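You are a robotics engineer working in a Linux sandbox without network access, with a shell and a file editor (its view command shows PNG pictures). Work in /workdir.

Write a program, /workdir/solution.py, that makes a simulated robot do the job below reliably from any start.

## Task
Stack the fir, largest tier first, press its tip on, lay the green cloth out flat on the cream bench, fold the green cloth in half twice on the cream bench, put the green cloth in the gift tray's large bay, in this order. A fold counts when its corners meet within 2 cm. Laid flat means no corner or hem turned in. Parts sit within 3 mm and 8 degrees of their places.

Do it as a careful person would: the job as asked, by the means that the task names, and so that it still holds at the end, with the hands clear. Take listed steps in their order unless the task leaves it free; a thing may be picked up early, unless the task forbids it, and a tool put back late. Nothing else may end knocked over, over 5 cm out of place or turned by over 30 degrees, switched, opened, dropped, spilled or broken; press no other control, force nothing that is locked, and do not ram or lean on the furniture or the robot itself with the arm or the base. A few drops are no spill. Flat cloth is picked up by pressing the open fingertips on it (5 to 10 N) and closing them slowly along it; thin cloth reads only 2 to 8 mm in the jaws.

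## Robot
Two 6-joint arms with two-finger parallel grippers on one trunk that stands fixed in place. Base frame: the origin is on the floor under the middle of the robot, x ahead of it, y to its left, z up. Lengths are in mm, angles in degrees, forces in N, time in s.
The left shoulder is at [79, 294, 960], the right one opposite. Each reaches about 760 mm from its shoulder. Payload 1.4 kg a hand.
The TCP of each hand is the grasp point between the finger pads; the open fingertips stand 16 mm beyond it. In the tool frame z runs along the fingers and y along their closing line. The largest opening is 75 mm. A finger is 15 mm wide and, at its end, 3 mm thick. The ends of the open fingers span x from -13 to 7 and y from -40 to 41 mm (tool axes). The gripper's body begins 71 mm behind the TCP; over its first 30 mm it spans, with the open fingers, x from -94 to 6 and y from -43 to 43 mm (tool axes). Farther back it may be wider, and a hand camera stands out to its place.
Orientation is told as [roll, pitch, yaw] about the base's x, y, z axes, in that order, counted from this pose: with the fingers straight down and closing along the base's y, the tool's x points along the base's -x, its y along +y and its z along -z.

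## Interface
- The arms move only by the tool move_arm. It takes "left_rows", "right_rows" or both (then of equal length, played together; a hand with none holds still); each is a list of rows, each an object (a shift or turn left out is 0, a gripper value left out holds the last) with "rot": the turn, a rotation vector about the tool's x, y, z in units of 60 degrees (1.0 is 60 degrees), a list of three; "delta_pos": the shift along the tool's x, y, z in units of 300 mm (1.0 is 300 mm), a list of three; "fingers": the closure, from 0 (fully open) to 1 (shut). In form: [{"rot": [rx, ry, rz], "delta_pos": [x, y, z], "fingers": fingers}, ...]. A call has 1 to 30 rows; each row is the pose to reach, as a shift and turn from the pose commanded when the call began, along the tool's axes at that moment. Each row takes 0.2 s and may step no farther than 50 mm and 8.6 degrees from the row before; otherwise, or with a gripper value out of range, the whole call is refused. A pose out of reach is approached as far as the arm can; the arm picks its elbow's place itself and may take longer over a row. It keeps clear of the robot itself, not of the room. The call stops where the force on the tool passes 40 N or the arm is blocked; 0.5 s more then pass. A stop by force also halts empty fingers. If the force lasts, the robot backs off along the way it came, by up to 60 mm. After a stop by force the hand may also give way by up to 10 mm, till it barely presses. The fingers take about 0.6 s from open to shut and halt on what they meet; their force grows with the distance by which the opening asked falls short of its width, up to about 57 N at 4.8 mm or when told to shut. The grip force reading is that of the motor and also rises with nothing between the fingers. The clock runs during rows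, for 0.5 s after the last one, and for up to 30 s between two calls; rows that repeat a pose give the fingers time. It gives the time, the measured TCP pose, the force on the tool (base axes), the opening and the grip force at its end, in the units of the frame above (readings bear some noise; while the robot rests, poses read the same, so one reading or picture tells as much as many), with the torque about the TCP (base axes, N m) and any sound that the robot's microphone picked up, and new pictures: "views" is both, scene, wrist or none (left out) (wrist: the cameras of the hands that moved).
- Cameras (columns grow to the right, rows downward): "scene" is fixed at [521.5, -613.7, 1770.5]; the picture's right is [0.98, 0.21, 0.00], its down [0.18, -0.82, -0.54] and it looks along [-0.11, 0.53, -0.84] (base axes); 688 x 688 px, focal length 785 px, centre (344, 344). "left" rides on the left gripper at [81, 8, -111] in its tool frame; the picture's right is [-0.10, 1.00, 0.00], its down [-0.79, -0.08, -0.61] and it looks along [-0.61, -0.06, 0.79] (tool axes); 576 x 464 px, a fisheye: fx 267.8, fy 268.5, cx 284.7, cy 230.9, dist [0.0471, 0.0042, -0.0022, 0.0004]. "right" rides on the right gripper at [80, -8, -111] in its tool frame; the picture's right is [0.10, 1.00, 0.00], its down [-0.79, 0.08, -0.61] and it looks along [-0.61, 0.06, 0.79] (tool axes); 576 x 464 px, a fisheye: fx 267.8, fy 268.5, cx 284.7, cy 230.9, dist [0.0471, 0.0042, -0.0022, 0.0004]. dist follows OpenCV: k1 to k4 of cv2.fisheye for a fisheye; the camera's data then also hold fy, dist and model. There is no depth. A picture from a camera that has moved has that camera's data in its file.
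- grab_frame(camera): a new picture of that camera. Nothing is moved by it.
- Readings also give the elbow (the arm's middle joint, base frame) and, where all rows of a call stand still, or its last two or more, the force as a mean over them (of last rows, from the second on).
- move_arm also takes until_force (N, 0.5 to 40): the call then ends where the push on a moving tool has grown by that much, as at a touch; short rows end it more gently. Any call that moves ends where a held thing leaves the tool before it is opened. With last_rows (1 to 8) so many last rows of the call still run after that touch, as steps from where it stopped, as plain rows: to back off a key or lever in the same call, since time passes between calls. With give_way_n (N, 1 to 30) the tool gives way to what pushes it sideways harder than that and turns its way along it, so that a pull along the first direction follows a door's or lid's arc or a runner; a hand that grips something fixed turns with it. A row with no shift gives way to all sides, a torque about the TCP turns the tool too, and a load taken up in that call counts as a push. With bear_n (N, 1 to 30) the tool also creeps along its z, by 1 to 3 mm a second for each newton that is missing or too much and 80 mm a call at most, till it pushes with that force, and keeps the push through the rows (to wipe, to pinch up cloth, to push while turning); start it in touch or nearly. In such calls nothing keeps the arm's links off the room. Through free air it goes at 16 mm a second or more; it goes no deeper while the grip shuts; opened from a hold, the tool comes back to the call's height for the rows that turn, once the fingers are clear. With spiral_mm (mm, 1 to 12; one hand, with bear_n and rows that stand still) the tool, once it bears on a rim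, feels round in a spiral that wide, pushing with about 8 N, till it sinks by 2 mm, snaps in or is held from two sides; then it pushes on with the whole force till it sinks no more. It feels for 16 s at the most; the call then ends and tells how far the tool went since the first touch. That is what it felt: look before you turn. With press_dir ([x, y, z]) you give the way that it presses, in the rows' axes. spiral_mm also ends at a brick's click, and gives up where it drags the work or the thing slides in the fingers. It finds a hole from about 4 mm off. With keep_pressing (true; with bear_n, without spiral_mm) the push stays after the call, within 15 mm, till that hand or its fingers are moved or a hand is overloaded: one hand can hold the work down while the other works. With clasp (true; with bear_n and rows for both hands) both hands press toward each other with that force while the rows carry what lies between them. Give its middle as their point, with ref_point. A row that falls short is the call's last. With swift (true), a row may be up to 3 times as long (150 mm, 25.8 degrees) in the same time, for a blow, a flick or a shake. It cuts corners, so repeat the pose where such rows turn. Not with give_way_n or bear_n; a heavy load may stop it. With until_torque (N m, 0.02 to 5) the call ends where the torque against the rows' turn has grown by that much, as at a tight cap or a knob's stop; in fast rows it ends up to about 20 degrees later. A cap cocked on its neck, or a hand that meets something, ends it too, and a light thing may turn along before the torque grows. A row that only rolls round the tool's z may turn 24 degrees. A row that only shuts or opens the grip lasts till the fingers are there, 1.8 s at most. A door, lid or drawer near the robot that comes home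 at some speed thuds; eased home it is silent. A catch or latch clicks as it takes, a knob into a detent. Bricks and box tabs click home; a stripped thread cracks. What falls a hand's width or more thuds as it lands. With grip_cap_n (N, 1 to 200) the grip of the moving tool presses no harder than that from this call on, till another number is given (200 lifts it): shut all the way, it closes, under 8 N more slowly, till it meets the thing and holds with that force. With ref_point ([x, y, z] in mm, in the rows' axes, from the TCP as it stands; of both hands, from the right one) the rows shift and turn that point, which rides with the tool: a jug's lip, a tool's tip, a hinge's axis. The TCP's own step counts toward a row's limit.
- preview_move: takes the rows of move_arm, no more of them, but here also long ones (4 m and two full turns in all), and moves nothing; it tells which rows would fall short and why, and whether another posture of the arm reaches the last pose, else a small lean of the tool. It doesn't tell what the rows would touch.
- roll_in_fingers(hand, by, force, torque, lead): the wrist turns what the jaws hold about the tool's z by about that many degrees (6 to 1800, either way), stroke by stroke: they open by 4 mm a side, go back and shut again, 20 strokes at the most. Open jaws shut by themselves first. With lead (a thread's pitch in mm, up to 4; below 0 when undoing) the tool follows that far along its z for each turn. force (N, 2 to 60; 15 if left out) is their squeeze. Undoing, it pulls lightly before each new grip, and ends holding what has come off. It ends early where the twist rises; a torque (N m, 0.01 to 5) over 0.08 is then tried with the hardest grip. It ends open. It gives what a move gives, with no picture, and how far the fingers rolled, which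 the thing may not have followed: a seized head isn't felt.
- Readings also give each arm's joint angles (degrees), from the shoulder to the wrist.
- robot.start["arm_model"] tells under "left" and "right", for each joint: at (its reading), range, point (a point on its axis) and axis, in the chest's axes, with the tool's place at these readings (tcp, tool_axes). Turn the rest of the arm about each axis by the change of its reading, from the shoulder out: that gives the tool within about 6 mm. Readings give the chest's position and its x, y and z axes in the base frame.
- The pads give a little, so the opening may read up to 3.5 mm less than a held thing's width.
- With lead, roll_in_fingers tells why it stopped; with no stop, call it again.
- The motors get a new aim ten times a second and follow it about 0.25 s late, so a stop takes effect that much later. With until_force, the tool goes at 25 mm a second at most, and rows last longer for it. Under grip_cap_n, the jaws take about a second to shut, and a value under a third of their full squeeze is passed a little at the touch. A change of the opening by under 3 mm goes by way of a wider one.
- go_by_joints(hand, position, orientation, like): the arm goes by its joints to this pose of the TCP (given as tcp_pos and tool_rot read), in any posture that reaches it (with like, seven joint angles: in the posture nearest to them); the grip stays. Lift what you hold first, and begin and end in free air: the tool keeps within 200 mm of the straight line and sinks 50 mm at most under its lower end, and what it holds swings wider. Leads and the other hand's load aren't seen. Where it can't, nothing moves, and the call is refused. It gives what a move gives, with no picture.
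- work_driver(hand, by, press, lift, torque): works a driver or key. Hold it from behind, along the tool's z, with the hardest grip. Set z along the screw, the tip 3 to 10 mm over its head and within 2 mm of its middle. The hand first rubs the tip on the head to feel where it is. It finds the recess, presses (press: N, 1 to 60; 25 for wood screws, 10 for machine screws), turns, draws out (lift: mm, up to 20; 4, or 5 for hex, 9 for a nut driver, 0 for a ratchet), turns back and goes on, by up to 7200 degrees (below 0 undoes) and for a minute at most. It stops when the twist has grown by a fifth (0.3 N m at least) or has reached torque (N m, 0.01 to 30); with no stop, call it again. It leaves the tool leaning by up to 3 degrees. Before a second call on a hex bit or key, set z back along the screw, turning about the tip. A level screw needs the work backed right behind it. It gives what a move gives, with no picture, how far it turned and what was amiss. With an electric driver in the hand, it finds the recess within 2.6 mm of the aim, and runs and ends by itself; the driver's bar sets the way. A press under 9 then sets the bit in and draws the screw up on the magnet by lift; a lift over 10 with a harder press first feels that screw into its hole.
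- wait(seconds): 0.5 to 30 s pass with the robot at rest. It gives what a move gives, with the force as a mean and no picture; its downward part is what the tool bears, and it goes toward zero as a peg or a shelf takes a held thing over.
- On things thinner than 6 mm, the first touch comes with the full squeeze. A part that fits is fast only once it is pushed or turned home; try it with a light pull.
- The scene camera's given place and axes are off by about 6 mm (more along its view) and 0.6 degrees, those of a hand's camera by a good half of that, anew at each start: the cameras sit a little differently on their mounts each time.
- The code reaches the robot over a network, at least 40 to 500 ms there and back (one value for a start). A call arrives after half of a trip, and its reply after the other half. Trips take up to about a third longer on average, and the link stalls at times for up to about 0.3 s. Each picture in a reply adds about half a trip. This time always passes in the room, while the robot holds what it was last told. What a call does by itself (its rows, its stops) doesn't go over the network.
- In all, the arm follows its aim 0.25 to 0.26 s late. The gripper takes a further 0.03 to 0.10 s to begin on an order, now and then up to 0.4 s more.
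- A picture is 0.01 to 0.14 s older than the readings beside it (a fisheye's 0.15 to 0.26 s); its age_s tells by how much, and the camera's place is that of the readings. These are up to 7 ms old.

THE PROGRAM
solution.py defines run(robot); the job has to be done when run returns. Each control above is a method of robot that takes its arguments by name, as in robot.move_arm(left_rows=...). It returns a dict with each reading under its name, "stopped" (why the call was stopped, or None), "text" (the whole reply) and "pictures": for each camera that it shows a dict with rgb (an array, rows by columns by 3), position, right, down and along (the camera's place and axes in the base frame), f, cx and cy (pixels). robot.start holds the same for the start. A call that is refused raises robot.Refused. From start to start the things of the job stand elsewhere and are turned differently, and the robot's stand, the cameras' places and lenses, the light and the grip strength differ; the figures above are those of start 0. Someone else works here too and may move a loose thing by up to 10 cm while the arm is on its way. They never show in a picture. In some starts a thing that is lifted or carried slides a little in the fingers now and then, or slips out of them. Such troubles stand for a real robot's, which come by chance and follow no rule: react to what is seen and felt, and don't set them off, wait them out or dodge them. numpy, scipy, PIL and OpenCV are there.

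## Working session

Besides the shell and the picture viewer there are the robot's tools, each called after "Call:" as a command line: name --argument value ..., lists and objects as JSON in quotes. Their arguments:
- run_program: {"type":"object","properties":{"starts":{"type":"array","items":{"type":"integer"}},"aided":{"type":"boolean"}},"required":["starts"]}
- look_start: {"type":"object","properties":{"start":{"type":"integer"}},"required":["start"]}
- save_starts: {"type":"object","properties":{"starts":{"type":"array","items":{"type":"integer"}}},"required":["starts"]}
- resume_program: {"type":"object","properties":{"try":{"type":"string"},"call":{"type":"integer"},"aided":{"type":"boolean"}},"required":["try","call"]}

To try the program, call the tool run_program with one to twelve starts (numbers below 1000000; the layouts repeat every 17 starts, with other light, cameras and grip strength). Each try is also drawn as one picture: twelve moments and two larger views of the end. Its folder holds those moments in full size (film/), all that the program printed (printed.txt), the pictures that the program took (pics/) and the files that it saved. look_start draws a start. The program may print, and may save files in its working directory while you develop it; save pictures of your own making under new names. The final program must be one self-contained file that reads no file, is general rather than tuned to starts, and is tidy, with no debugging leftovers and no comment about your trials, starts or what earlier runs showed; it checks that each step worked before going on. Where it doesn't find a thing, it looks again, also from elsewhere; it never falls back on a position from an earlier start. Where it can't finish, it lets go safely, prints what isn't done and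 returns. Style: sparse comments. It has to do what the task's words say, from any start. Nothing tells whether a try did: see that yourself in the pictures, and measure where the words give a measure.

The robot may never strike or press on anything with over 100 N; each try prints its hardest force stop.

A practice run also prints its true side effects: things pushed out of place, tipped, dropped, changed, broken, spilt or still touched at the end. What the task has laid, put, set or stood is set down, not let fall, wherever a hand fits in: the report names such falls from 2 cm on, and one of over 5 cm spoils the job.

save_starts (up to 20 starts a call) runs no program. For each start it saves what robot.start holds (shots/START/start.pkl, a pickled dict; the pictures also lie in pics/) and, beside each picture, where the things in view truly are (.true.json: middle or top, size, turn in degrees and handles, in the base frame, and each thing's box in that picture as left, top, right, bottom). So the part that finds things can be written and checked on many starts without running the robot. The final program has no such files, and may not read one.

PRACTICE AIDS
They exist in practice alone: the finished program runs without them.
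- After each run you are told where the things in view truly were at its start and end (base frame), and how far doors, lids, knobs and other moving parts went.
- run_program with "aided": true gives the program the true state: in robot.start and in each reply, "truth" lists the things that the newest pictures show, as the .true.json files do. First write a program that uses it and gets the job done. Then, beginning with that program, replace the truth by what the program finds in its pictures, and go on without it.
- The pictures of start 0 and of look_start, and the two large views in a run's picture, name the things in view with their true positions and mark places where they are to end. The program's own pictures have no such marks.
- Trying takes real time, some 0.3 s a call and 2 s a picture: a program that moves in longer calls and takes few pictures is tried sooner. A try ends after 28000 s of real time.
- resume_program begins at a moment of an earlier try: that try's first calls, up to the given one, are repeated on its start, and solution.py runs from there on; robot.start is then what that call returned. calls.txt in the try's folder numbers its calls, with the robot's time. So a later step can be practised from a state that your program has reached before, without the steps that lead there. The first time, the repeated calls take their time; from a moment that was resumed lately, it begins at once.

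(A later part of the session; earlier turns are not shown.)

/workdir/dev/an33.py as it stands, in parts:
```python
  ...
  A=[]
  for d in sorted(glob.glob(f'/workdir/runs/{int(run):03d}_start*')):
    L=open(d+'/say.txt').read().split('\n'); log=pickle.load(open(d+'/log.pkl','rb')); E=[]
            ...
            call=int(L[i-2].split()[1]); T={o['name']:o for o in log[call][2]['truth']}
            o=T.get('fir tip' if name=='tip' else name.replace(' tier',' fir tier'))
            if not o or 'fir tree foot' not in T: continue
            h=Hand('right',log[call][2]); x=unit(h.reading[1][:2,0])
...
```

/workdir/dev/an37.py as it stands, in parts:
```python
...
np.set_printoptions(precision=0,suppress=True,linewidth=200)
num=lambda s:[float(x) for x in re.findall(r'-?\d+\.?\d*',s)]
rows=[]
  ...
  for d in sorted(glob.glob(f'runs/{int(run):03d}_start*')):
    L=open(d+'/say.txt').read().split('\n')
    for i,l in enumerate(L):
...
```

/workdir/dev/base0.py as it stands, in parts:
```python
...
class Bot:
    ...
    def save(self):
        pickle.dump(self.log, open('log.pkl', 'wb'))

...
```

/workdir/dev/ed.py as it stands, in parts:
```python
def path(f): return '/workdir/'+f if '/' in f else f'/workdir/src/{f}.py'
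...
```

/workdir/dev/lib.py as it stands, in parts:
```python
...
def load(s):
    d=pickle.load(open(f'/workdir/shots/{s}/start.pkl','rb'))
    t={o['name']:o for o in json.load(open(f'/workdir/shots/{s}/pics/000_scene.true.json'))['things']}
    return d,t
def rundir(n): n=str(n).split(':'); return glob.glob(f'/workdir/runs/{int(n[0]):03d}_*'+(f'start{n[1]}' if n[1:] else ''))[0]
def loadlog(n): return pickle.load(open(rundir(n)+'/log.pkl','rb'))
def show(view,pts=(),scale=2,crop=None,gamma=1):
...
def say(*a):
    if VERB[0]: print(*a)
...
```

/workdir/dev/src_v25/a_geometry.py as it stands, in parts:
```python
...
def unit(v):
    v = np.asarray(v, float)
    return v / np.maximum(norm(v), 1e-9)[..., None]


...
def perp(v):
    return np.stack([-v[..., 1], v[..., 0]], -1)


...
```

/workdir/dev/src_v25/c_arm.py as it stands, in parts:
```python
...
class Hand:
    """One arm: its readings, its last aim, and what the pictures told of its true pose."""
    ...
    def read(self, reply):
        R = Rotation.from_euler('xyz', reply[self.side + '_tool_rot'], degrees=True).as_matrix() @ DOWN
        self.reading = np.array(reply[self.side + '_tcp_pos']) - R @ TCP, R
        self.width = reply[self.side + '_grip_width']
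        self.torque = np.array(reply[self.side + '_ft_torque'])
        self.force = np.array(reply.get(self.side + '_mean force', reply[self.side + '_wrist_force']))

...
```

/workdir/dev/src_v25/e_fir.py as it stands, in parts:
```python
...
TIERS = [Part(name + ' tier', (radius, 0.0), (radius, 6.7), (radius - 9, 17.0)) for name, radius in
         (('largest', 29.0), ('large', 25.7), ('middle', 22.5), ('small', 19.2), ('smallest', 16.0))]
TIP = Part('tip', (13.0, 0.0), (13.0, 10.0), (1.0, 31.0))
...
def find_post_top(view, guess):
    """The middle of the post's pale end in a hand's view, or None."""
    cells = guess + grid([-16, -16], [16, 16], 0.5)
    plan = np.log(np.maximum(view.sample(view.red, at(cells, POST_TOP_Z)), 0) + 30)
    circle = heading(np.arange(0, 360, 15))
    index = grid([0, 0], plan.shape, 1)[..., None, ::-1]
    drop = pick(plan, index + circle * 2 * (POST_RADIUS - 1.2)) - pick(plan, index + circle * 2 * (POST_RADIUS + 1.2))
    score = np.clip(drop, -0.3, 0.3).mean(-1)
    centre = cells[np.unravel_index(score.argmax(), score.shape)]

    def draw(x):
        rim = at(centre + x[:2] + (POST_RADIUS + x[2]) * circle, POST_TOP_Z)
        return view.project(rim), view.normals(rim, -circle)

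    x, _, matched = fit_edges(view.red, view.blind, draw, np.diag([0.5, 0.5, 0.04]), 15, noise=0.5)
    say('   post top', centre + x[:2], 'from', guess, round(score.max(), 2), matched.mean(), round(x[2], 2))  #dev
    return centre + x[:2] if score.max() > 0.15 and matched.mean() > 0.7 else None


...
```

View /workdir/dev/a.jpg

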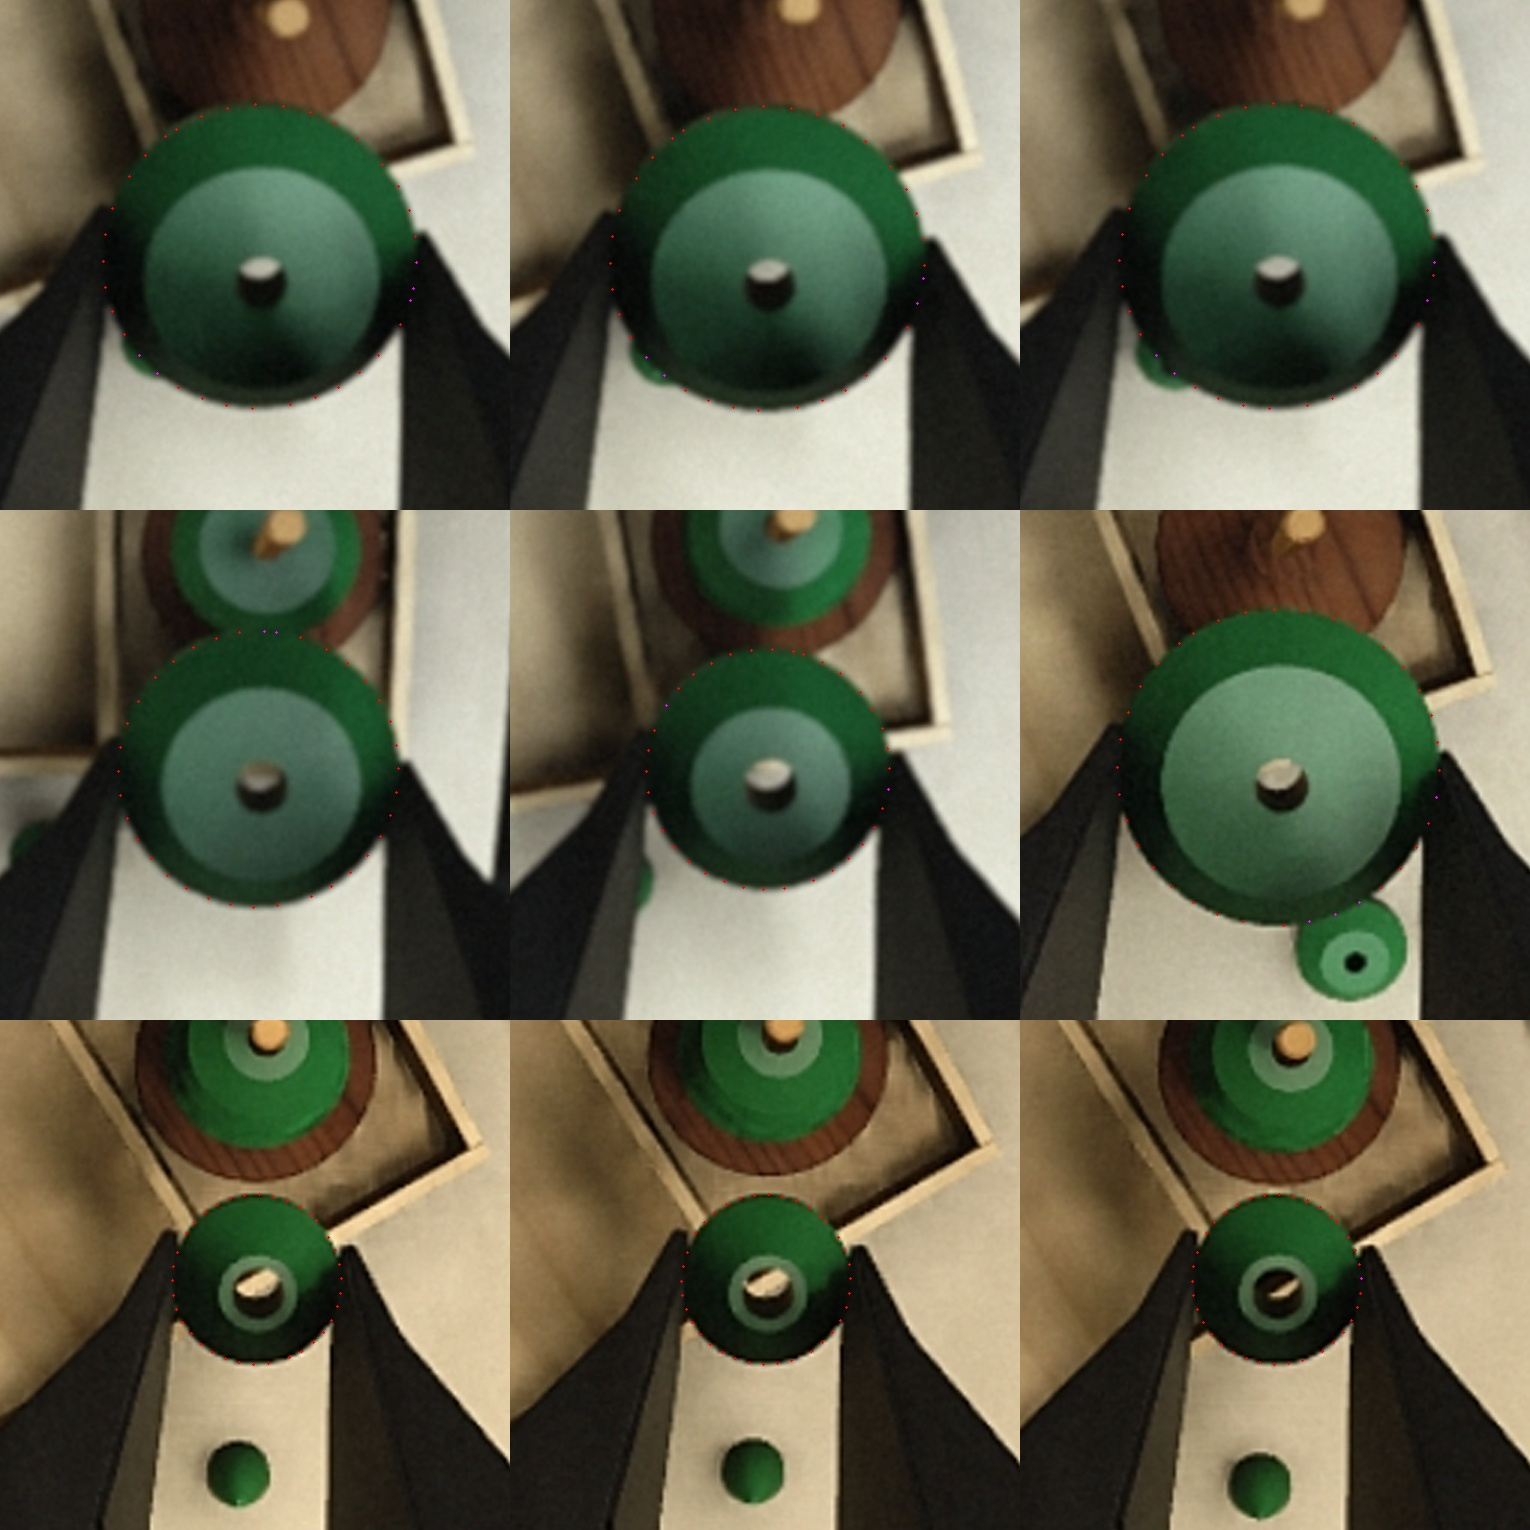

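```bash
cd /workdir; cat > dev/an38.py <<'EOF'
import re,sys; sys.path.insert(0,'dev')
from lib import *
num=lambda s:[float(x) for x in re.findall(r'-?\d+\.?\d*',s)]
A=[]
for run in sys.argv[1:]:
  for d in sorted(glob.glob(f'/workdir/runs/{int(run):03d}_start*')):
    try: L=open(d+'/say.txt').read().split('\n'); log=pickle.load(open(d+'/log.pkl','rb'))
    except Exception as e: continue
    E=[]
    for i,l in enumerate(L):
        if l.startswith('pick '): name=l[5:].split(' right')[0].split(' left')[0]; att=0
        if l.startswith('   held'): held=num(l)
        if l.startswith('   off') and 'glance' in L[i-1]:
            call=int(L[i-2].split()[1]); T={o['name']:o for o in log[call][2]['truth']}
            o=T.get('fir tip' if name=='tip' else name.replace(' tier',' fir tier'))
            if not o or 'fir tree foot' not in T: continue
            h=Hand('right',log[call][2]); x=unit(h.reading[1][:2,0])
            e=np.array(o['centre'][:2])-T['fir tree foot']['centre'][:2]+num(l)
            j=i
            while not any(k in L[j] for k in ('seated','miss','post top')) and j<len(L)-1: j+=1
            E.append([int(run),int(d.split('start')[1]),[p.name for p in TIERS+[TIP]].index(name),att,e@x,e@perp(x),'seated' not in L[j],np.array(held[3:5])@x,held[5],o['tilt'],held[0],held[2]]); att+=1
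    A+=E
np.save('dev/an38.npy',np.array(A,float))
EOF
timeout 550 python dev/an38.py 59 60 62 63 64 65 66 67 68; python -c "
import numpy as np
np.set_printoptions(precision=1,suppress=True,linewidth=200)
A=np.load('dev/an38.npy'); print(len(A)); print(A[A[:,6]>0])
F=A[A[:,3]==0]
for k in range(6):
    G=F[F[:,2]==k]; print(k,len(G),G[:,4:7].mean(0).round(2).tolist(),G[:,4:6].std(0).round(2).tolist(),'swell',G[:,8].mean().round(2),G[:,8].std().round(2),[np.corrcoef(G[:,4],G[:,j])[0,1].round(2) for j in (7,8,9,10,11)])
"
```

```text
600
[[ 60.  146.    4.    0.   -0.4   1.2   1.   -1.    0.1   0.   -3.1   3.8]
 [ 60.  146.    4.    1.    0.4   0.2   1.   -1.1   0.1   0.   -3.1   3.8]
 [ 60.  146.    4.    2.    0.7   0.7   1.   -1.1   0.1   0.   -3.1   3.8]
 [ 60.  146.    4.    3.   -0.7   2.2   1.   -1.1   0.1   0.   -3.1   3.8]
 [ 63.  172.    4.    0.    0.1   1.    1.   -0.2  -0.    0.   -3.5   3.7]
 [ 63.  177.    1.    0.   -0.1   0.1   1.    0.7   0.7   0.   -4.4   3.3]
 [ 64.  173.    4.    0.    0.1  -0.2   1.    0.8   0.1   1.   -4.2   3.4]
 [ 64.  187.    0.    0.    1.1  -0.3   1.   -1.9   0.6   1.   -4.5   2.6]
 [ 64.  187.    0.    1.    1.    0.7   1.   -1.9   0.6   1.   -4.5   2.6]
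 [ 64.  189.    3.    0.   -1.2   0.2   1.    0.6   0.3   0.   -3.9   3.5]
 [ 64.  194.    1.    0.   -1.1   0.5   1.    1.8   0.5   1.   -4.3   3.4]
 [ 64.  194.    3.    0.   -0.    0.6   1.   -1.7   0.2   0.   -3.    3.9]
 [ 64.  194.    3.    1.   -0.9   0.3   1.   -1.8   0.1   0.   -3.    3.9]
 [ 64.  197.    0.    0.   -1.3   0.6   1.   -1.8   0.5   2.   -3.    3.9]
 [ 67.  222.    2.    0.   -2.   -0.3   1.    0.4   0.4   0.   -4.2   3.4]
 [ 67.  224.    1.    0.   -0.    0.9   1.   -1.5   0.6   1.   -3.7   3.6]
 [ 67.  228.    2.    0.   -0.6   1.    1.   -1.9   0.3   1.   -4.6   3.2]
 [ 68.  238.    0.    0.    2.1   0.3   1.   -3.3   1.2   1.   -4.2   2.7]
 [ 68.  238.    0.    1.    2.1  -0.9   1.   -3.5   1.3   0.   -4.2   2.7]
 [ 68.  238.    0.    2.    2.5   0.3   1.   -3.4   1.3   1.   -4.2   2.7]
 [ 68.  238.    0.    3.    2.6   2.5   1.   -3.5   1.3   1.   -4.2   2.7]
 [ 68.  238.    0.    4.    1.6  -1.1   1.   -3.6   1.3   1.   -4.2   2.7]
 [ 68.  238.    0.    0.    2.1   0.1   1.   -1.2   1.    1.   -5.6   2.3]
 [ 68.  238.    0.    1.    1.3  -0.    1.   -1.2   1.    1.   -5.6   2.3]
 [ 68.  238.    0.    2.    2.9   1.    1.   -1.1   1.    1.   -5.6   2.3]
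 [ 68.  238.    0.    3.    1.6   2.5   1.   -1.3   1.    1.   -5.6   2.3]
 [ 68.  239.    4.    0.   -0.3   1.2   1.    0.    0.2   1.   -5.3   3. ]
 [ 68.  239.    4.    1.   -0.6  -0.5   1.   -0.    0.2   1.   -5.3   3. ]
 [ 68.  239.    4.    2.    0.3   0.4   1.    0.    0.2   1.   -5.3   3. ]]
0 97 [-0.18, -0.0, 0.04] [0.76, 0.54] swell 0.68 0.31 [np.float64(-0.2), np.float64(0.71), np.float64(-0.13), np.float64(0.01), np.float64(-0.17)]
1 95 [-0.11, 0.27, 0.03] [0.51, 0.51] swell 0.54 0.22 [np.float64(-0.38), np.float64(0.42), np.float64(0.02), np.float64(0.03), np.float64(-0.17)]
2 95 [-0.25, 0.29, 0.02] [0.54, 0.55] swell 0.35 0.15 [np.float64(0.02), np.float64(0.26), np.float64(-0.05), np.float64(-0.14), np.float64(-0.24)]
3 95 [-0.1, 0.27, 0.02] [0.52, 0.58] swell 0.25 0.12 [np.float64(0.03), np.float64(0.19), np.float64(-0.11), np.float64(0.11), np.float64(-0.21)]
4 95 [-0.1, 0.38, 0.04] [0.52, 0.52] swell 0.06 0.1 [np.float64(-0.17), np.float64(-0.03), np.float64(-0.19), np.float64(0.01), np.float64(-0.01)]
5 95 [-0.4, 0.14, 0.0] [0.62, 0.49] swell -0.12 0.11 [np.float64(-0.13), np.float64(0.19), np.float64(-0.0), np.float64(0.08), np.float64(0.11)]
```

```bash
cd /workdir; n=$(grep -n "pick smallest" runs/068_start239/say.txt | head -1 | cut -d: -f1); sed -n "$((n+10)),$((n+75))p" runs/068_start239/say.txt | cut -c1-170; cat src/c_arm.py | sed -n 95,242p
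```

```text
  . 105 r t 203.8 n 4 [441.9 -150. 789.3] e [0.1 -1.5 -0.3] F [0.2 0.6 -1. ] w 30.4 
  . 106 r t 206.8 n 10 [302.5 -252.5 891. ] e [0.3 0.9 -0.7] F [1.1 0.5 -0. ] w 30.4 
   glance right 179 / 194 twist [13.1 -3.3 3.4 -2.3 1. 0.4] x [0.1 0.2 -0. 0. 0. 0.1] sd [0.8 0.7 0.5] [0.2 0.3 0.3]
   held [-5.3 -0. 3. ] [-0.3 0.2 0.2] 1.0
   post top [276.2 -289. ] from [275.7 -288.6] 0.3 1.0 -0.39
  . 107 r t 209.5 n 9 [273.9 -291.7 884.5] e [-1. -0.5 0.8] F [-0. 0.3 0.4] w 30.4 
   glance right 176 / 191 twist [12.5 -1.9 3.7 -2.1 1.2 0.5] x [0.1 0. 0.1 -0. -0. -0. ] sd [0.8 0.7 0.6] [0.2 0.4 0.4]
   off [1.1 0.5]
  . 108 r t 210.5 n 1 [274.4 -291.3 884.4] e [-1.4 -0.5 0.7] F [-1.3 0.2 -0.1] w 30.4 
   off [0.6 0.1]
  . 109 r t 212.4 n 6 [274. -293.3 874.8] e [-2. -2.5 3.8] F [0.9 1.1 6.9] w 30.4 
  . 110 r t 213.7 n 3 [269.6 -298.4 875.7] e [-5.7 -7.3 8.8] F [2.9 3.6 15.1] w 30.4 
NOTE miss
  . 111 r t 215.1 n 3 [275.9 -292.3 891.5] e [0.9 -1.1 -0.1] F [-0.2 -0.1 -1.5] w 30.4 
  . 112 r t 219.1 n 15 [303.4 -252. 892.8] e [0.7 1.8 1.1] F [-0.6 -0.5 0.2] w 30.4 
   glance right 181 / 195 twist [13.1 -3.3 3.4 -2.3 1. 0.4] x [-0. -0.3 0.2 -0.1 -0. -0.1] sd [0.8 0.7 0.5] [0.2 0.3 0.3]
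   held [-5.3 -0. 3. ] [-0.2 0.2 0.2] 1.0
   post top [274.6 -289.9] from [276.2 -289. ] 0.3 1.0 -0.17
  . 113 r t 221.8 n 9 [272.3 -291. 884.6] e [-0.9 1.1 0.9] F [0. 0.2 0.6] w 30.4 
   glance right 177 / 191 twist [12.5 -2. 3.7 -2.1 1.2 0.5] x [-0.1 0. 0.1 -0. 0. -0. ] sd [0.8 0.7 0.5] [0.2 0.4 0.4]
   off [1. -1.2]
  . 114 r t 223.0 n 1 [272.5 -292. 884.7] e [-1.5 1.1 1. ] F [-0.7 -0.3 0. ] w 30.4 
   off [0.7 -0.2]
  . 115 r t 223.9 n 1 [272.6 -292.3 884.7] e [-2. 0.9 1. ] F [-0.9 -0.6 0.3] w 30.4 
   off [0.7 0.1]
  . 116 r t 224.8 n 1 [273.7 -292.5 884.6] e [-1.4 0.6 0.9] F [-2.2 0.6 -0.7] w 30.4 
   off [-0.4 0.3]
  . 117 r t 226.8 n 6 [271.7 -295.8 876. ] e [-3.7 -2.8 5.2] F [1.1 1.6 7.1] w 30.4 
  . 118 r t 228.2 n 3 [269.1 -298.3 875.4] e [-4.5 -6.3 8.6] F [3.5 3.3 13.8] w 30.4 
NOTE miss
  . 119 r t 229.5 n 3 [274.4 -293.2 891.1] e [1.1 -1.1 -0.6] F [2. -0.3 -0.8] w 30.4 
  . 120 r t 233.4 n 15 [299.7 -256.9 890.6] e [-1.3 -2.3 -1.1] F [-1.1 -0.9 -0.3] w 30.4 
   glance right 179 / 196 twist [13. -3.2 3.5 -2.3 1. 0.4] x [0. -0.2 0.1 -0.1 -0. -0.1] sd [0.7 0.6 0.5] [0.2 0.3 0.3]
   held [-5.3 -0. 3. ] [-0.3 0.2 0.2] 0.97
   post top [273.3 -290.9] from [274.6 -289.9] 0.3 1.0 -0.22
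  . 121 r t 236.2 n 9 [271.3 -292.9 884.5] e [-0.8 0.2 0.8] F [-0.1 0.2 0.6] w 30.4 
   glance right 179 / 191 twist [12.5 -1.9 3.8 -2.1 1.2 0.5] x [0.1 -0. 0.1 -0. -0. -0. ] sd [0.8 0.7 0.5] [0.2 0.3 0.4]
   off [0.1 -1.5]
  . 122 r t 237.3 n 1 [271.3 -293.2 884.5] e [-0.9 1.2 0.8] F [0.7 0.5 -0.6] w 30.4 
   off [0.1 -1.3]
  . 123 r t 238.3 n 1 [271.1 -294.4 884.4] e [-1.2 1. 0.7] F [1.7 0.8 0.6] w 30.4 
   off [0.3 -0.1]
  . 124 r t 240.2 n 6 [269.6 -297.9 875.7] e [-2.9 -2.6 4.7] F [2.1 3. 10.5] w 30.4 
  . 125 r t 241.6 n 3 [267.1 -299.3 875.7] e [-5.4 -6.3 8.8] F [2.3 3. 15.2] w 30.4 
NOTE miss
  . 126 r t 242.9 n 3 [271.7 -293.5 890.9] e [-0.5 -0.4 -0.7] F [-1.6 -0.6 -1.1] w 30.4 
  . 127 r t 246.9 n 15 [298.9 -257.3 892. ] e [-0.9 -1.8 0.3] F [-1.4 -1.1 -0.5] w 30.4 
   glance right 180 / 196 twist [13. -3.2 3.5 -2.3 1. 0.4] x [0.1 -0.2 0.1 -0. -0. -0.1] sd [0.7 0.6 0.5] [0.2 0.3 0.3]
   held [-5.3 -0. 3. ] [-0.3 0.2 0.2] 0.97
   post top [272. -291.7] from [273.3 -290.9] 0.3 1.0 -0.25
  . 128 r t 249.6 n 9 [271.7 -293.8 884.9] e [0.9 0.2 1.2] F [-0.3 0. 0.7] w 30.4 
   glance right 174 / 191 twist [12.5 -1.8 3.8 -2.1 1.2 0.5] x [0. 0. 0. -0. -0. -0.] sd [0.8 0.6 0.5] [0.2 0.3 0.4]
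   off [0.6 -0.2]
  . 129 r t 250.7 n 1 [271.3 -293.9 884.5] e [0. 0.3 0.8] F [-0.5 -0.3 0.2] w 30.4 
   off [1. -0.1]
  . 130 r t 251.6 n 1 [271.7 -294.4 883.6] e [-0.4 -0.1 -0. ] F [-1.6 0. 0.6] w 30.4 
   off [0.6 0.4]
  . 131 r t 252.6 n 1 [272.3 -293.7 883.6] e [-0.3 0.3 -0. ] F [-1.6 0. 1. ] w 30.4 
   off [0.1 -0.3]
  . 132 r t 254.5 n 6 [271.2 -293.7 872.8] e [-1.4 0.4 1.1] F [-0.3 -0.4 0.6] w 30.4 
  . 133 r t 255.8 n 3 [269.7 -293.3 866.9] e [-1.1 0.8 0.2] F [0.2 -0.6 0.7] w 30.4 
  . 134 r t 257.1 n 3 [269.9 -293.4 861.2] e [-0.9 0.7 0.5] F [0.1 -0.3 0.3] w 30.4 
  . 135 r t 258.4 n 3 [269.9 -293.4 851.8] e [-0.9 0.6 0.6] F [-0.1 -0.2 1. ] w 30.4 
  . 136 r t 259.3 n 1 [270.8 -293.1 851.9] e [0. 0.9 0.1] F [-0.8 -0.8 -1.2] w 30.4 
  . 137 r t 260.6 n 2 [271.1 -293.3 852. ] e [0.3 0.8 0.3] F [-1. -0.4 -0. ] w 52.4 
  . 138 r t 261.9 n 3 [271. -292.8 912. ] e [0.1 1.3 -0.6] F [0.1 0.1 -1.8] w 52.4 
def tray_gap(balls, tray):
    spots = local(tray, balls)
    outside = np.abs(spots) - TRAY_SIZE / 2
    hollows = [(size / 2 - np.abs(spots - centre)).min(1) for centre, size in ((BAY_CENTRE, BAY_SIZE), SMALL_BAY)]
    level = np.max([norm(np.maximum(outside, 0)) + np.minimum(outside.max(1), 0), *hollows], 0)
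    d = np.column_stack([level, balls[:, 2] - TRAY_RIM_Z])
    return (norm(np.maximum(d, 0)) + np.minimum(d.max(1), 0) - balls[:, 3]).min()


def pillar_gap(balls, centre, radius, top):
    d = np.column_stack([norm(balls[:, :2] - centre) - radius, balls[:, 2] - top])
    return (norm(np.maximum(d, 0)) + np.minimum(d.max(1), 0) - balls[:, 3]).min()


def screened(eye, points, balls):
    """Which points the spheres hide from the eye."""
    d, rays = balls[:, :3] - eye, unit(points - eye)
    depth = rays @ d.T
    return ((depth > 0) & ((d * d).sum(1) - depth ** 2 < (balls[:, 3] + 12) ** 2)).any(-1)


class Hand:
    """One arm: its readings, its last aim, and what the pictures told of its true pose."""

    # Spread of six joint zeros, two tilts and three shifts of the mount.
    FIXED = np.square([1.5, 1.5, 1.5, 2.5, 2.5, 4.5, 1.0, 1.3, 10, 10, 6])
    POSTURAL = np.square([0.3, 0.4, 0.4, 0.7, 0.7, 0.5, 0, 0, 1.5, 1.5, 1.5])
    PLAY = np.square([0.04, 0.04, 0.04, 0.15, 0.15, 0.15, 0, 0, 0.2, 0.2, 0.2])
    POSTURE_SCALE = np.array([25, 25, 30, 35, 25, 60])

    def __init__(self, side, reply):
        self.side = side
        self.read(reply)
        self.aim = self.reading
        self.gap = self.width
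        self.fixes, self.fix_weights, self.bias = [], None, np.zeros(6)
        self.tip_pixels = [], []
        self.adrift = True
        self.load = 0.0

    def read(self, reply):
        R = Rotation.from_euler('xyz', reply[self.side + '_tool_rot'], degrees=True).as_matrix() @ DOWN
        self.reading = np.array(reply[self.side + '_tcp_pos']) - R @ TCP, R
        self.width = reply[self.side + '_grip_width']
        self.torque = np.array(reply[self.side + '_ft_torque'])
        self.force = np.array(reply.get(self.side + '_mean force', reply[self.side + '_wrist_force']))

    def posture(self, p, R):
        """The joint angles, and how each source of error moves the hand."""
        q = solve_arm(self.side, p, R)
        points, axes, _ = pose_arm(self.side, q)
        points, axes = np.vstack([points, points[0], points[0]]), np.vstack([axes, np.eye(3)[:2]])
        return q, np.vstack([np.hstack([np.radians(np.cross(axes, p - points)), axes]), np.eye(6)[:3]]).T

    def kernel(self, a, b):
        near = np.exp(-0.5 * norm((a[0] - b[0]) / self.POSTURE_SCALE) ** 2)
        return (a[1] * (self.FIXED + near * self.POSTURAL)) @ b[1].T

    def error(self, p, R):
        """Mean and covariance of the twist from a read pose to the true one (a Gaussian process)."""
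        here = self.posture(p, R)
        cov = self.kernel(here, here) + (here[1] * self.PLAY) @ here[1].T
        if not self.fixes:
            return np.zeros(6), cov
        cross = np.hstack([self.kernel(here, fix) for fix in self.fixes])
        gain = cross @ self.fix_weights
        return gain @ np.concatenate([fix[2] for fix in self.fixes]), cov - gain @ cross.T

    def learn(self, twist, cov, afresh):
        q, J = self.posture(*self.reading)
        if afresh:
            self.fixes = [fix for fix in self.fixes if norm((fix[0] - q) / self.POSTURE_SCALE) > 1.5]
        self.fixes = self.fixes[-59:] + [(q, J, twist, cov + (J * self.PLAY) @ J.T)]
        K = np.block([[self.kernel(a, b) + (a[3] if a is b else 0) for b in self.fixes] for a in self.fixes])
        self.fix_weights = np.linalg.inv(K)
        self.bias = self.error(*self.reading)[0]

    def truly(self, p, R):
        twist = self.error(p, R)[0]
        return p + twist[:3], turn(twist[3:]) @ R

    def as_read(self, p, R):
        read = p, R
        for _ in range(3):
            twist = self.error(*read)[0]
            read = p - twist[:3], turn(-twist[3:]) @ R
        return read

    def roughly(self, p, R):
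        """As read, by the latest error alone."""
        return p - self.bias[:3], turn(-self.bias[3:]) @ R

    def compliance(self, p, R):
        """The twist by which the soft joints yield to a newton along each axis, at a pose as read."""
        J = self.posture(p, R)[1][:, :6]
        return np.degrees(J) / STIFFNESS @ np.degrees(J[:3]).T

    def pushing(self, p, R, force, sliding=0.0):
        """The pose to aim at so that the soft joints press down with a force at this one, sliding in a direction."""
        twist = self.compliance(*self.as_read(p, R)) @ (FRICTION * sliding - UP) * force
        return p + twist[:3], turn(twist[3:]) @ R

    def reaches(self, p, R):
        return slack(self.side, *self.as_read(p, R)) > 0

    @property
    def pose(self):
        return self.truly(*self.reading)

    @property
    def balls(self):
        return arm_balls(self.side, *self.pose, self.width)

    def eye(self, picture):
        """The hand's picture, its camera placed as the fingertips in it show."""
        view, (p, R) = View(picture), self.reading
        weight, pull = 1e-3 * np.eye(3), np.zeros(3)
        for tip, pixels in zip(np.array([[5.2, -39.8, 0], [5.2, 39.8, 0]]) @ R.T + p, self.tip_pixels):
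            pixel = find_fingertip(view, view.project(tip)) if self.width > 74 else None
            if pixel is not None:
                pixels.append(pixel)
            if pixels:
                ray = view.rays(np.median(pixels, 0))
                across = np.eye(3) - np.outer(ray, ray)
                weight, pull = weight + across, pull + across @ (tip - view.t)
        view.t = view.t + np.linalg.solve(weight, pull)
        half = self.width / 2
        shape = np.array([[10, half + 7, 3], [14, half + 24, -62], [14, 52, -90], [5, 45, -130], [0, 35, -190]])
        mask = np.zeros(view.blind.shape, np.uint8)
        cv2.fillPoly(mask, [np.int32(view.project(np.vstack([shape, shape[::-1] * [1, -1, 1]]) @ R.T + p))], 1)
        view.gripper = mask > 0
        return view


def find_fingertip(view, pixel):
    """The apex of the dark finger near a pixel, if it stands against a plain bright ground."""
    u, v = np.int32(pixel) - 16
    patch = cv2.resize(view.rgb[v:v + 32, u:u + 32].max(2), None, fx=4, fy=4)
    ground = np.percentile(patch[:16], 5)
    _, labels = cv2.connectedComponents(np.uint8(patch < (ground + patch.min()) / 2))
    if ground < 70 or not labels[-1].any():
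        return None
    rows, columns = np.nonzero(labels == np.bincount(labels[-1][labels[-1] > 0]).argmax())
    if np.ptp(columns[rows <= rows.min() + 16]) > 44:
        return None
    return np.array([columns[rows <= rows.min() + 4].mean(), rows.min()]) / 4 - 0.375 + [u, v]
```

```bash
cd /workdir; cat src/d_cell.py
```

```text
# ------------------------------------------------------- moving and looking

class Cell:
    """The robot and what it knows of the bench."""

    def __init__(self, robot):
        self.robot = robot
        self.left, self.right = Hand('left', robot.start), Hand('right', robot.start)
        self.hands = self.left, self.right
        self.camera = View(robot.start['pictures']['scene'])
        self.bench = self.tray = self.post = None
        self.parts = {}
        self.heard = ''

    def other(self, hand):
        return self.right if hand is self.left else self.left

    def drive(self, tracks, **options):
        """Play rows of (position, rotation, gap), given as read. Tells whether they ran to the end."""
        views = options.pop('views', None)
        # A picture is older than its readings, so the arms rest before it.
        count = max(len(track) for track in tracks.values()) + 2 * bool(views)
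        for first in range(0, count, 30):
            rows = {}
            for hand, track in tracks.items():
                p0, R0 = hand.aim
                track = (track + track[-1:] * count)[first:min(first + 30, count)]
                rows[hand.side + '_rows'] = [
                    {'delta_pos': (R0.T @ (p + R @ TCP - p0 - R0 @ TCP) / 300).tolist(),
                     'rot': (turn_of(R0.T @ R) / 60).tolist(),
                     'fingers': float(np.clip(1 - gap / 75, 0, 1))} for p, R, gap in track]
                hand.aim, hand.gap = track[-1][:2], track[-1][2]
            if views and first + 30 >= count:
                options['views'] = views
            self.reply = self.robot.move_arm(**rows, **options)
            self.heard += self.reply.get('heard', '')
            cut = bool(self.reply['stopped']) or 'out of reach' in self.reply['text']
            for hand in self.hands:
                hand.read(self.reply)
                if hand in tracks and cut:
                    hand.aim, hand.adrift = hand.reading, True
            for hand in tracks: trace(self, hand, count, options)  #dev
            if cut:
                return False
        return True

    def follow(self, ways, step=30.0, swing=7.0, rest=0, **options):
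        """Move hands together through true poses (position, rotation[, gap]) on straight lines."""
        knots = {}
        for hand, way in ways.items():
            knots[hand] = [(*hand.aim, hand.gap)]
            for p, R, *gap in way:
                knots[hand].append((*hand.as_read(p, R), gap[0] if gap else knots[hand][-1][2]))
        tracks = {hand: [] for hand in ways}
        for legs in zip(*(zip(k, k[1:]) for k in knots.values())):
            rows = max(max(norm(b[0] - a[0]) / step, norm(turn_of(a[1].T @ b[1])) / swing) for a, b in legs)
            for track, (a, b) in zip(tracks.values(), legs):
                for t in np.linspace(0, 1, max(1, int(np.ceil(rows - 0.1))) + 1)[1:]:
                    track.append((a[0] + t * (b[0] - a[0]), a[1] @ turn(t * turn_of(a[1].T @ b[1])),
                                  a[2] + t * (b[2] - a[2])))
        return self.drive({hand: track + track[-1:] * rest for hand, track in tracks.items()}, **options)

    def glide(self, hand, *pose, **options):
        return self.follow({hand: [pose]}, **options)

    def grip(self, hand, gap, **options):
        return self.drive({hand: [(*hand.aim, gap)] * 2}, **options)

    def clearance(self, hand, p, R, gap, without=None, alone=False):
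        """The room that an arm has at a pose, the bench's top aside."""
        links, balls = link_balls(hand.side, p, R), hand_balls(p, R, gap)
        if hand.load:
            balls = np.vstack([balls, [[*at(p[:2] + hand.load * heading(a), p[2]), 2] for a in range(0, 360, 45)]])
        # The robot guards its own body by the pose that it reads.
        read = np.column_stack([p - hand.bias[:3] + (balls[:, :3] - p) @ turn(hand.bias[3:]), balls[:, 3]])
        gaps = [block_gap(balls, PLATFORM) - 5, block_gap(read, PLATFORM) - 12, ball_gap(balls, links[:8])]
        balls = np.vstack([balls, links[4:]])
        if not alone:
            gaps.append(ball_gap(balls, arm_balls(self.other(hand).side, *self.other(hand).reading, 75)))
        if self.bench is not None:
            gaps.append(BENCH_SIZE[0] / 2 - (local(self.bench, balls)[:, 0] + balls[:, 3]).max())
            gaps.append(tray_gap(balls, self.tray))
        pillars = [(centre, part.radius, BENCH_Z + part.height) for part, centre in self.parts.items()]
        if self.post is not None:
            pillars += [(self.post, *size) for size in FIR_ENVELOPE]
        return min(gaps + [pillar_gap(balls, *pillar) for pillar in pillars if pillar[0] is not without])

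    def route(self, hand, p, R, gap):
        """Read poses on a way by the joints, arching as high and wide as it must."""
        start, goal = solve_arm(hand.side, *hand.aim), solve_arm(hand.side, *hand.as_read(p, R))
        t, rng = np.linspace(0, 1, 61)[:, None], np.random.default_rng(0)
        ramp = np.clip(np.minimum(t, 1 - t) * 4, 0, 1)
        rise = np.array([0, -1, 0, 1, 0, 0])
        detours = [(arch * rise, arch * rise) for arch in (0, 6, 12, 20, 30, 42)]
        detours += list(rng.uniform(5, 35, (70, 2, 1)) * rise + rng.normal(0, [12, 5, 18, 8, 15, 20], (70, 2, 6)))
        best = None
        for rank, (first, last) in enumerate(detours):
            s = np.clip((t - 0.17) / 0.66, 0, 1) if rank else t
            qs = start + s * (goal - start) + ramp * (first + s * (last - first))
            qs[1:-1] = np.clip(qs[1:-1], *(JOINT_RANGE + [-2, 2]).T)
            poses = [pose_arm(hand.side, q)[2] for q in qs]
            room = np.array([min(self.clearance(hand, *pose, max(gap, hand.width)),
                                 lowest(hand_balls(*pose, 75)) - BENCH_Z - 15) for pose in poses[::2]])
            ends = np.minimum(np.where(t[::2, 0] < 0.5, room[0], room[-1]) - 3, 25)
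            lack = min((room - ends - ramp[::2, 0] * (25 - ends)).min(), 0)
            if best is None or lack > best[0] + 1:
                best = lack, poses
            if best[0] >= -1 - 0.05 * rank:
                break
        if best[0] < -2: say('   route lack', round(best[0], 1))  #dev
        return best[1]

    def travel(self, hand, p, R, gap=None, step=42.0, again=True, **options):
        """Go through free air to a true pose."""
        gap = hand.gap if gap is None else gap
        if hand.adrift:
            self.restate_aim(hand)
        poses = [hand.aim] + self.route(hand, p, R, gap)[1:]
        joints = np.abs(np.diff([solve_arm(hand.side, *pose) for pose in poses], axis=0)).max(1)
        cost = np.cumsum([0] + [max(norm(b[0] - a[0]) / step, norm(turn_of(a[1].T @ b[1])) / 8, q / 10, 1e-6)
                                for a, b, q in zip(poses, poses[1:], joints)])
        track = []
        for mark in np.interp(np.linspace(0, cost[-1], int(cost[-1]) + 2)[1:], cost, np.arange(len(cost))):
            i = min(int(mark), len(poses) - 2)
            (pa, Ra), (pb, Rb), t = poses[i], poses[i + 1], mark - i
            track.append((pa + t * (pb - pa), Ra @ turn(t * turn_of(Ra.T @ Rb)), gap))
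        return (self.drive({hand: track + track[-1:]}, **options)
                or again and not hand.load and self.travel(hand, p, R, gap, step / 2, False, **options))

    def restate_aim(self, hand):
        """Rows count from the last commanded pose, which is known only roughly after a move was cut short."""
        q = np.clip(solve_arm(hand.side, *hand.aim), *JOINT_RANGE.T)
        p, R = pose_arm(hand.side, q)[2]
        try:
            self.reply = self.robot.go_by_joints(
                hand=hand.side, position=(p + R @ TCP).tolist(),
                orientation=Rotation.from_matrix(R @ DOWN).as_euler('xyz', degrees=True).tolist())
        except self.robot.Refused:
            say('   RESTATE refused')  #dev
            return
        hand.read(self.reply)
        hand.adrift = bool(self.reply['stopped'])
        hand.aim = hand.reading if hand.adrift else (p, R)
        say('   RESTATE'); trace(self, hand, 0, {})  #dev

    def hide_robot(self, view, hands):
        """Mark what the platform and these arms cover in a view."""
        view = view.posed(view.t, view.R)
        shape = view.blind.shape
        rays = view.rays(grid([1.5, 1.5], shape, 4)[..., ::-1])
        hidden = screened(view.t, view.t + rays, np.vstack([hand.balls for hand in hands]))
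        frame, size, low, high = PLATFORM
        ends = [(at(frame[:2] + k * (size / 2 + 6), z) - view.t) / (rays + 1e-9) for k, z in ((-1, low), (1, high))]
        hidden |= np.maximum(np.minimum(*ends).max(-1), 0) < np.maximum(*ends).min(-1)
        view.blind = view.blind | (cv2.resize(np.uint8(hidden), shape[::-1], interpolation=cv2.INTER_NEAREST) > 0)
        return view

    def picture(self, camera):
        """The picture that came with the last move, else a new one."""
        picture = self.reply['pictures'].pop(camera, None)
        return picture or self.robot.grab_frame(camera=camera)['pictures'][camera]

    def glance(self, hand):
        """The hand's view, placed by the edges of bench and tray; view.hand is the hand's true pose."""
        view, (p, R) = hand.eye(self.picture(hand.side)), hand.reading
        twist, cov = hand.error(p, R)
        view.blind = self.hide_robot(view.moved(twist, p), [self.other(hand)]).blind
        points, inward = map(np.vstack, zip(room_edges(view, self.bench, self.tray)(self.bench, self.tray),
                                            tray_foot(self.tray, local(self.tray, view.t))))
        blind = view.blind | view.gripper | (cv2.dilate(np.uint8(view.green > 0.15), np.ones((7, 7))) > 0)

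        def draw(x):
            trial = view.moved(twist + x, p)
            return trial.project(points), trial.normals(points, inward)

        for doubt in (0, 1):
            cov = cov + doubt * np.diag(np.square([10, 10, 10, 1.5, 1.5, 1.5]))
            x, info, matched = fit_edges(view.grey, blind, draw, cov, 25, noise=1.5)
            shown = (~pick(blind, draw(x)[0])).sum()
            found = matched.sum() >= max(15 + 25 * doubt, (0.55 + 0.2 * doubt) * shown)
            if found:
                break
        say('   glance' + '?' * doubt, hand.side, matched.sum(), '/', shown, 'twist', twist, 'x', x, 'sd', np.sqrt(np.diag(cov))[:3], np.sqrt(np.diag(np.linalg.inv(np.linalg.inv(cov) + info)))[:3])  #dev
        if not found:
            x = np.zeros(6)
        else:
            own = np.linalg.inv(info + 1e-4 * np.eye(6))
            hand.learn(twist + x + own @ np.linalg.solve(cov, x), own, afresh=doubt)
        view = view.moved(twist + x, p)
        view.hand = p + (twist + x)[:3], turn((twist + x)[3:]) @ R
        return view

    def stand_aside(self, hand, points):
        """Take an arm out of the scene camera's view of some points."""
        def hidden(balls):
            return screened(self.camera.t, points, balls).mean()

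        outward, here = np.sign(SHOULDER[hand.side][1]), hand.pose[0]
        options = []
        for swing in (-25, 0, 25, 50, 75):
            for radius, z, lean in ((215, 985.0, 8), (300, 985.0, 8), (330, 1150.0, 40)):
                p = at(SHOULDER[hand.side][:2] + radius * heading(outward * swing), z)
                R = attitude(outward * swing, lean)
                options.append((hidden(arm_balls(hand.side, p, R, 75)) + 1e-6 * norm(p - here) - 1e-5 * min(swing, 0), p, R))
        least, p, R = min(options, key=lambda option: option[0])
        if hidden(hand.balls) > least:
            self.travel(hand, p, R)

    def make_way(self, hand):
        """Draw an arm back over its own side."""
        outward = np.sign(SHOULDER[hand.side][1])
        p = hand.pose[0]
        if outward * p[1] < 270 or p[2] < 950:
            self.travel(hand, at(SHOULDER[hand.side][:2] + 215 * heading(outward * 25), 985.0), attitude(outward * 25, 8))

    def overlook(self, points):
        """The scene camera's view, with the arms clear of some points."""
        for hand in self.hands:
            self.stand_aside(hand, points)
        self.reply = {'pictures': {}}
        view = View(self.picture('scene')).posed(self.camera.t, self.camera.R)
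        return self.hide_robot(view, self.hands)

    def peer(self, spot):
        """The nearer hand's view straight down at a spot."""
        hand = self.left if spot[1] > 0 else self.right
        self.warm_up(hand)
        self.make_way(self.other(hand))
        radial = bearing(spot[:2] - SHOULDER[hand.side][:2])
        for short, twist in itertools.product((0, 60, -60, 130, 200, 300, 400), (0, 50, -50, 95, -95)):
            R = attitude(radial + twist, bearing([360, short * heading(twist)[0]]) - 16)
            p = at(spot[:2] - short * heading(radial), BENCH_Z + 360) - R @ [100, 0, -127]
            if slack(hand.side, *hand.roughly(p, R)) > 5 and self.clearance(hand, p, R, 75) > 20:
                self.travel(hand, p, R, 75, views='wrist')
                break
        view = self.glance(hand)
        view.blind = view.blind | view.gripper
        return view

    def bench_points(self):
        return at(place(self.bench, grid(-BENCH_SIZE / 2 + 20, BENCH_SIZE / 2, 45).reshape(-1, 2)), BENCH_Z)

    def on_bench(self, points, margin=0.0):
        return (np.abs(local(self.bench, points)) < BENCH_SIZE / 2 - margin).all(-1)

    def off_tray(self, points):
        return (np.abs(local(self.tray, points)) - TRAY_SIZE / 2).max(-1)

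    def learn_room(self):
        """Find bench and tray, and the scene camera's true pose over them."""
        for far in (800, 500, 650):
            room = find_room(self.overlook(at(grid([200, -500], [far, 500], 50).reshape(-1, 2), BENCH_Z)))
            if room:
                break
        else:
            raise Failed('the bench and the tray were not found')
        self.camera, self.bench, self.tray = room
        say('room', self.bench, self.tray)  #dev

    def note_tray(self, view):
        """Follow the tray, and the fir in it, if the scene camera shows that it has been moved."""
        tray = find_tray(view, self.bench)
        say('   tray', None if tray is None else tray - self.tray)  #dev
        if tray is not None and norm((tray - self.tray) * [1, 1, 3]) > 4:
            self.post = None if self.post is None else place(tray, local(self.tray, self.post))
            self.tray = tray

    def warm_up(self, hand):
        """First fixes of a hand's true pose, from high above."""
        outward = np.sign(SHOULDER[hand.side][1])
        for x, y, z, yaw in ((410, 200, 980, 0), (380, 140, 900, -35), (410, 260, 940, 25), (370, 120, 980, -20)):
            if len(hand.fixes) >= 2:
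                return
            self.make_way(self.other(hand))
            self.travel(hand, np.array([x, outward * y, z + 30.0 * (outward < 0)]), attitude(outward * yaw, 14), 75, views='wrist')
            self.glance(hand)
        if not hand.fixes:
            raise Failed(f'the {hand.side} camera does not see the bench')

    def press(self, poses, force):
        """Lower hands onto what lies at their poses and bear on it. Returns the poses that do so."""
        self.follow({hand: [(p + 7 * UP, R)] for hand, (p, R) in poses.items()}, step=14, rest=2)
        free = {hand: 0.6 * hand.force[2] + np.clip(hand.pose[0][2] - p[2] - 8, 0, 5) for hand, (p, _) in poses.items()}
        aims = {hand: (p + (p - hand.pose[0]) * [0.6, 0.6, 0], R) for hand, (p, R) in poses.items()}
        for _ in range(6):
            self.follow({hand: [hand.pushing(*aims[hand], force)] for hand in poses}, step=5, rest=2)
            if self.reply['stopped']:
                return {hand: (at(p, hand.pose[0][2] + 1), R) for hand, (p, R) in aims.items()}
            lack = {hand: 0.4 * (aims[hand][0][2] - hand.pose[0][2]) + 0.35 * (force + free[hand] - hand.force[2])
                    for hand in poses}
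            if all(abs(depth) < 0.5 + 0.06 * force for depth in lack.values()):
                break
            aims = {hand: (p - lack[hand] * UP, R) for hand, (p, R) in aims.items()}
        return aims
```

```bash
cd /workdir; python -c "
import numpy as np
np.set_printoptions(precision=3,suppress=True,linewidth=200)
A=np.load('dev/an38.npy'); F=A[A[:,3]==0]; r=np.array([29,25.7,22.5,19.2,16,13])[F[:,2].astype(int)]
for X in (np.c_[np.ones(len(F))],np.c_[np.ones(len(F)),F[:,8],r],np.c_[np.ones(len(F)),F[:,8],r,F[:,7]],np.c_[np.ones(len(F)),F[:,8],r,F[:,11]],np.c_[np.ones(len(F)),F[:,8]]):
    c=np.linalg.lstsq(X,F[:,4],rcond=None)[0]; e=F[:,4]-X@c; print(c,e.std(),np.sort(np.abs(e))[-8:])
print(F[:,5].mean(),F[:,5].std())
"; cat dev/an37.py; cat dev/ed.py; cat dev/x18.py; cat dev/build.sh
```

```text
[-0.188] 0.5975710193257823 [1.795 1.899 1.97  2.245 2.31  2.54  2.943 3.164]
[ 0.596  1.301 -0.056] 0.5437450040186717 [1.575 1.583 1.631 1.689 1.778 1.844 1.971 2.499]
[ 0.554  1.284 -0.054 -0.061] 0.5396506236295817 [1.471 1.609 1.621 1.633 1.721 1.807 1.833 2.57 ]
[ 1.531  1.312 -0.061 -0.252] 0.5381255806400405 [1.508 1.553 1.582 1.614 1.669 1.816 2.084 2.439]
[-0.346  0.534] 0.5712717641196843 [1.603 1.826 1.851 1.868 2.009 2.11  2.472 2.946]
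0.22613265530296056 0.5475539046136741
import glob,re,sys,numpy as np
np.set_printoptions(precision=0,suppress=True,linewidth=200)
num=lambda s:[float(x) for x in re.findall(r'-?\d+\.?\d*',s)]
rows=[]
for run in sys.argv[1:]:
  for d in sorted(glob.glob(f'runs/{int(run):03d}_start*')):
    L=open(d+'/say.txt').read().split('\n')
    for i,l in enumerate(L):
      if l.startswith('swing'):
        t0=np.array(num([x for x in L[:i] if x.startswith('TRUE')][-1])[:12]).reshape(4,3)
        j=next(k for k in range(i,len(L)) if L[k].startswith('TRUE'))
        t1=np.array(num(L[j])[:12]).reshape(4,3)
        T=np.array([num(x[3:])[:13] for x in L[i:j] if x.startswith('  .')])
        T=T[T[:,5]<765]
        if len(T)<3: continue
        v=num(l); dyaw=v[5]-v[2]
        got=num(L[j-1]); miss=((got[2]-v[5]+45)%90-45)*np.sign(dyaw)
        c,s=np.cos(np.radians(dyaw+miss*np.sign(dyaw))),np.sin(np.radians(dyaw+miss*np.sign(dyaw)))
        a=(t0-t0[0])[:,:2]@np.array([[c,s],[-s,c]]); b=(t1-t1[0])[:,:2]
        shear=np.linalg.norm(a-b,axis=1).max()
        rows.append((d[5:].replace('_start',':')+' L%d '%(int(d.split('start')[1])%17)+l.split("'")[1][0],*v[:3],v[3]-v[0],v[4]-v[1],dyaw,*v[6:9],T[-3:,11].mean(),miss,shear))
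A=np.array([r[1:] for r in rows]); print(len(A),'x y yaw dx dy dyaw sx sy cost F miss shear')
for first in (1,0):
  for sx in (-1,1):
    for sy in (-1,1):
        m=((A[:,2]<-45)==first)&(A[:,6]*sx>0)&(A[:,7]*sy>0)&(A[:,5]>50)
        if m.any(): print(first,sx,sy,m.sum(),A[m].mean(0),'sd',A[m].std(0))
for r in sorted(rows,key=lambda r:-r[-1]-0.3*abs(r[-2]))[:16]: print(r[0].ljust(14),np.array(r[1:]))
print(); 
for r in rows:
    if r[7]<0: print(r[0].ljust(14),np.array(r[1:]))
def path(f): return '/workdir/'+f if '/' in f else f'/workdir/src/{f}.py'
def sub(f,a,b):
    f=path(f); s=open(f).read(); assert s.count(a)==1,(f,a[:60],s.count(a)); open(f,'w').write(s.replace(a,b))
def between(f,a,b,new):
    f=path(f); s=open(f).read(); assert s.count(a)==1,(f,a,s.count(a)); i=s.index(a); j=s.index(b,i) if b else len(s); open(f,'w').write(s[:i]+new+s[j:])
_carry = Cloth.carry
def carry(self, up, down, away):
    wrist(self.cell, self.cell.left, 'shut')
    return _carry(self, up, down, away)
Cloth.carry = carry
#!/bin/bash
cd /workdir
if [ "$1" = final ]; then cat src/[a-z]_*.py | grep -v '#dev$' > solution.py
else cat src/[a-z]_*.py "$@" dev/devtail.py > solution.py; fi
python3 -m py_compile solution.py && wc -l solution.py; date
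```

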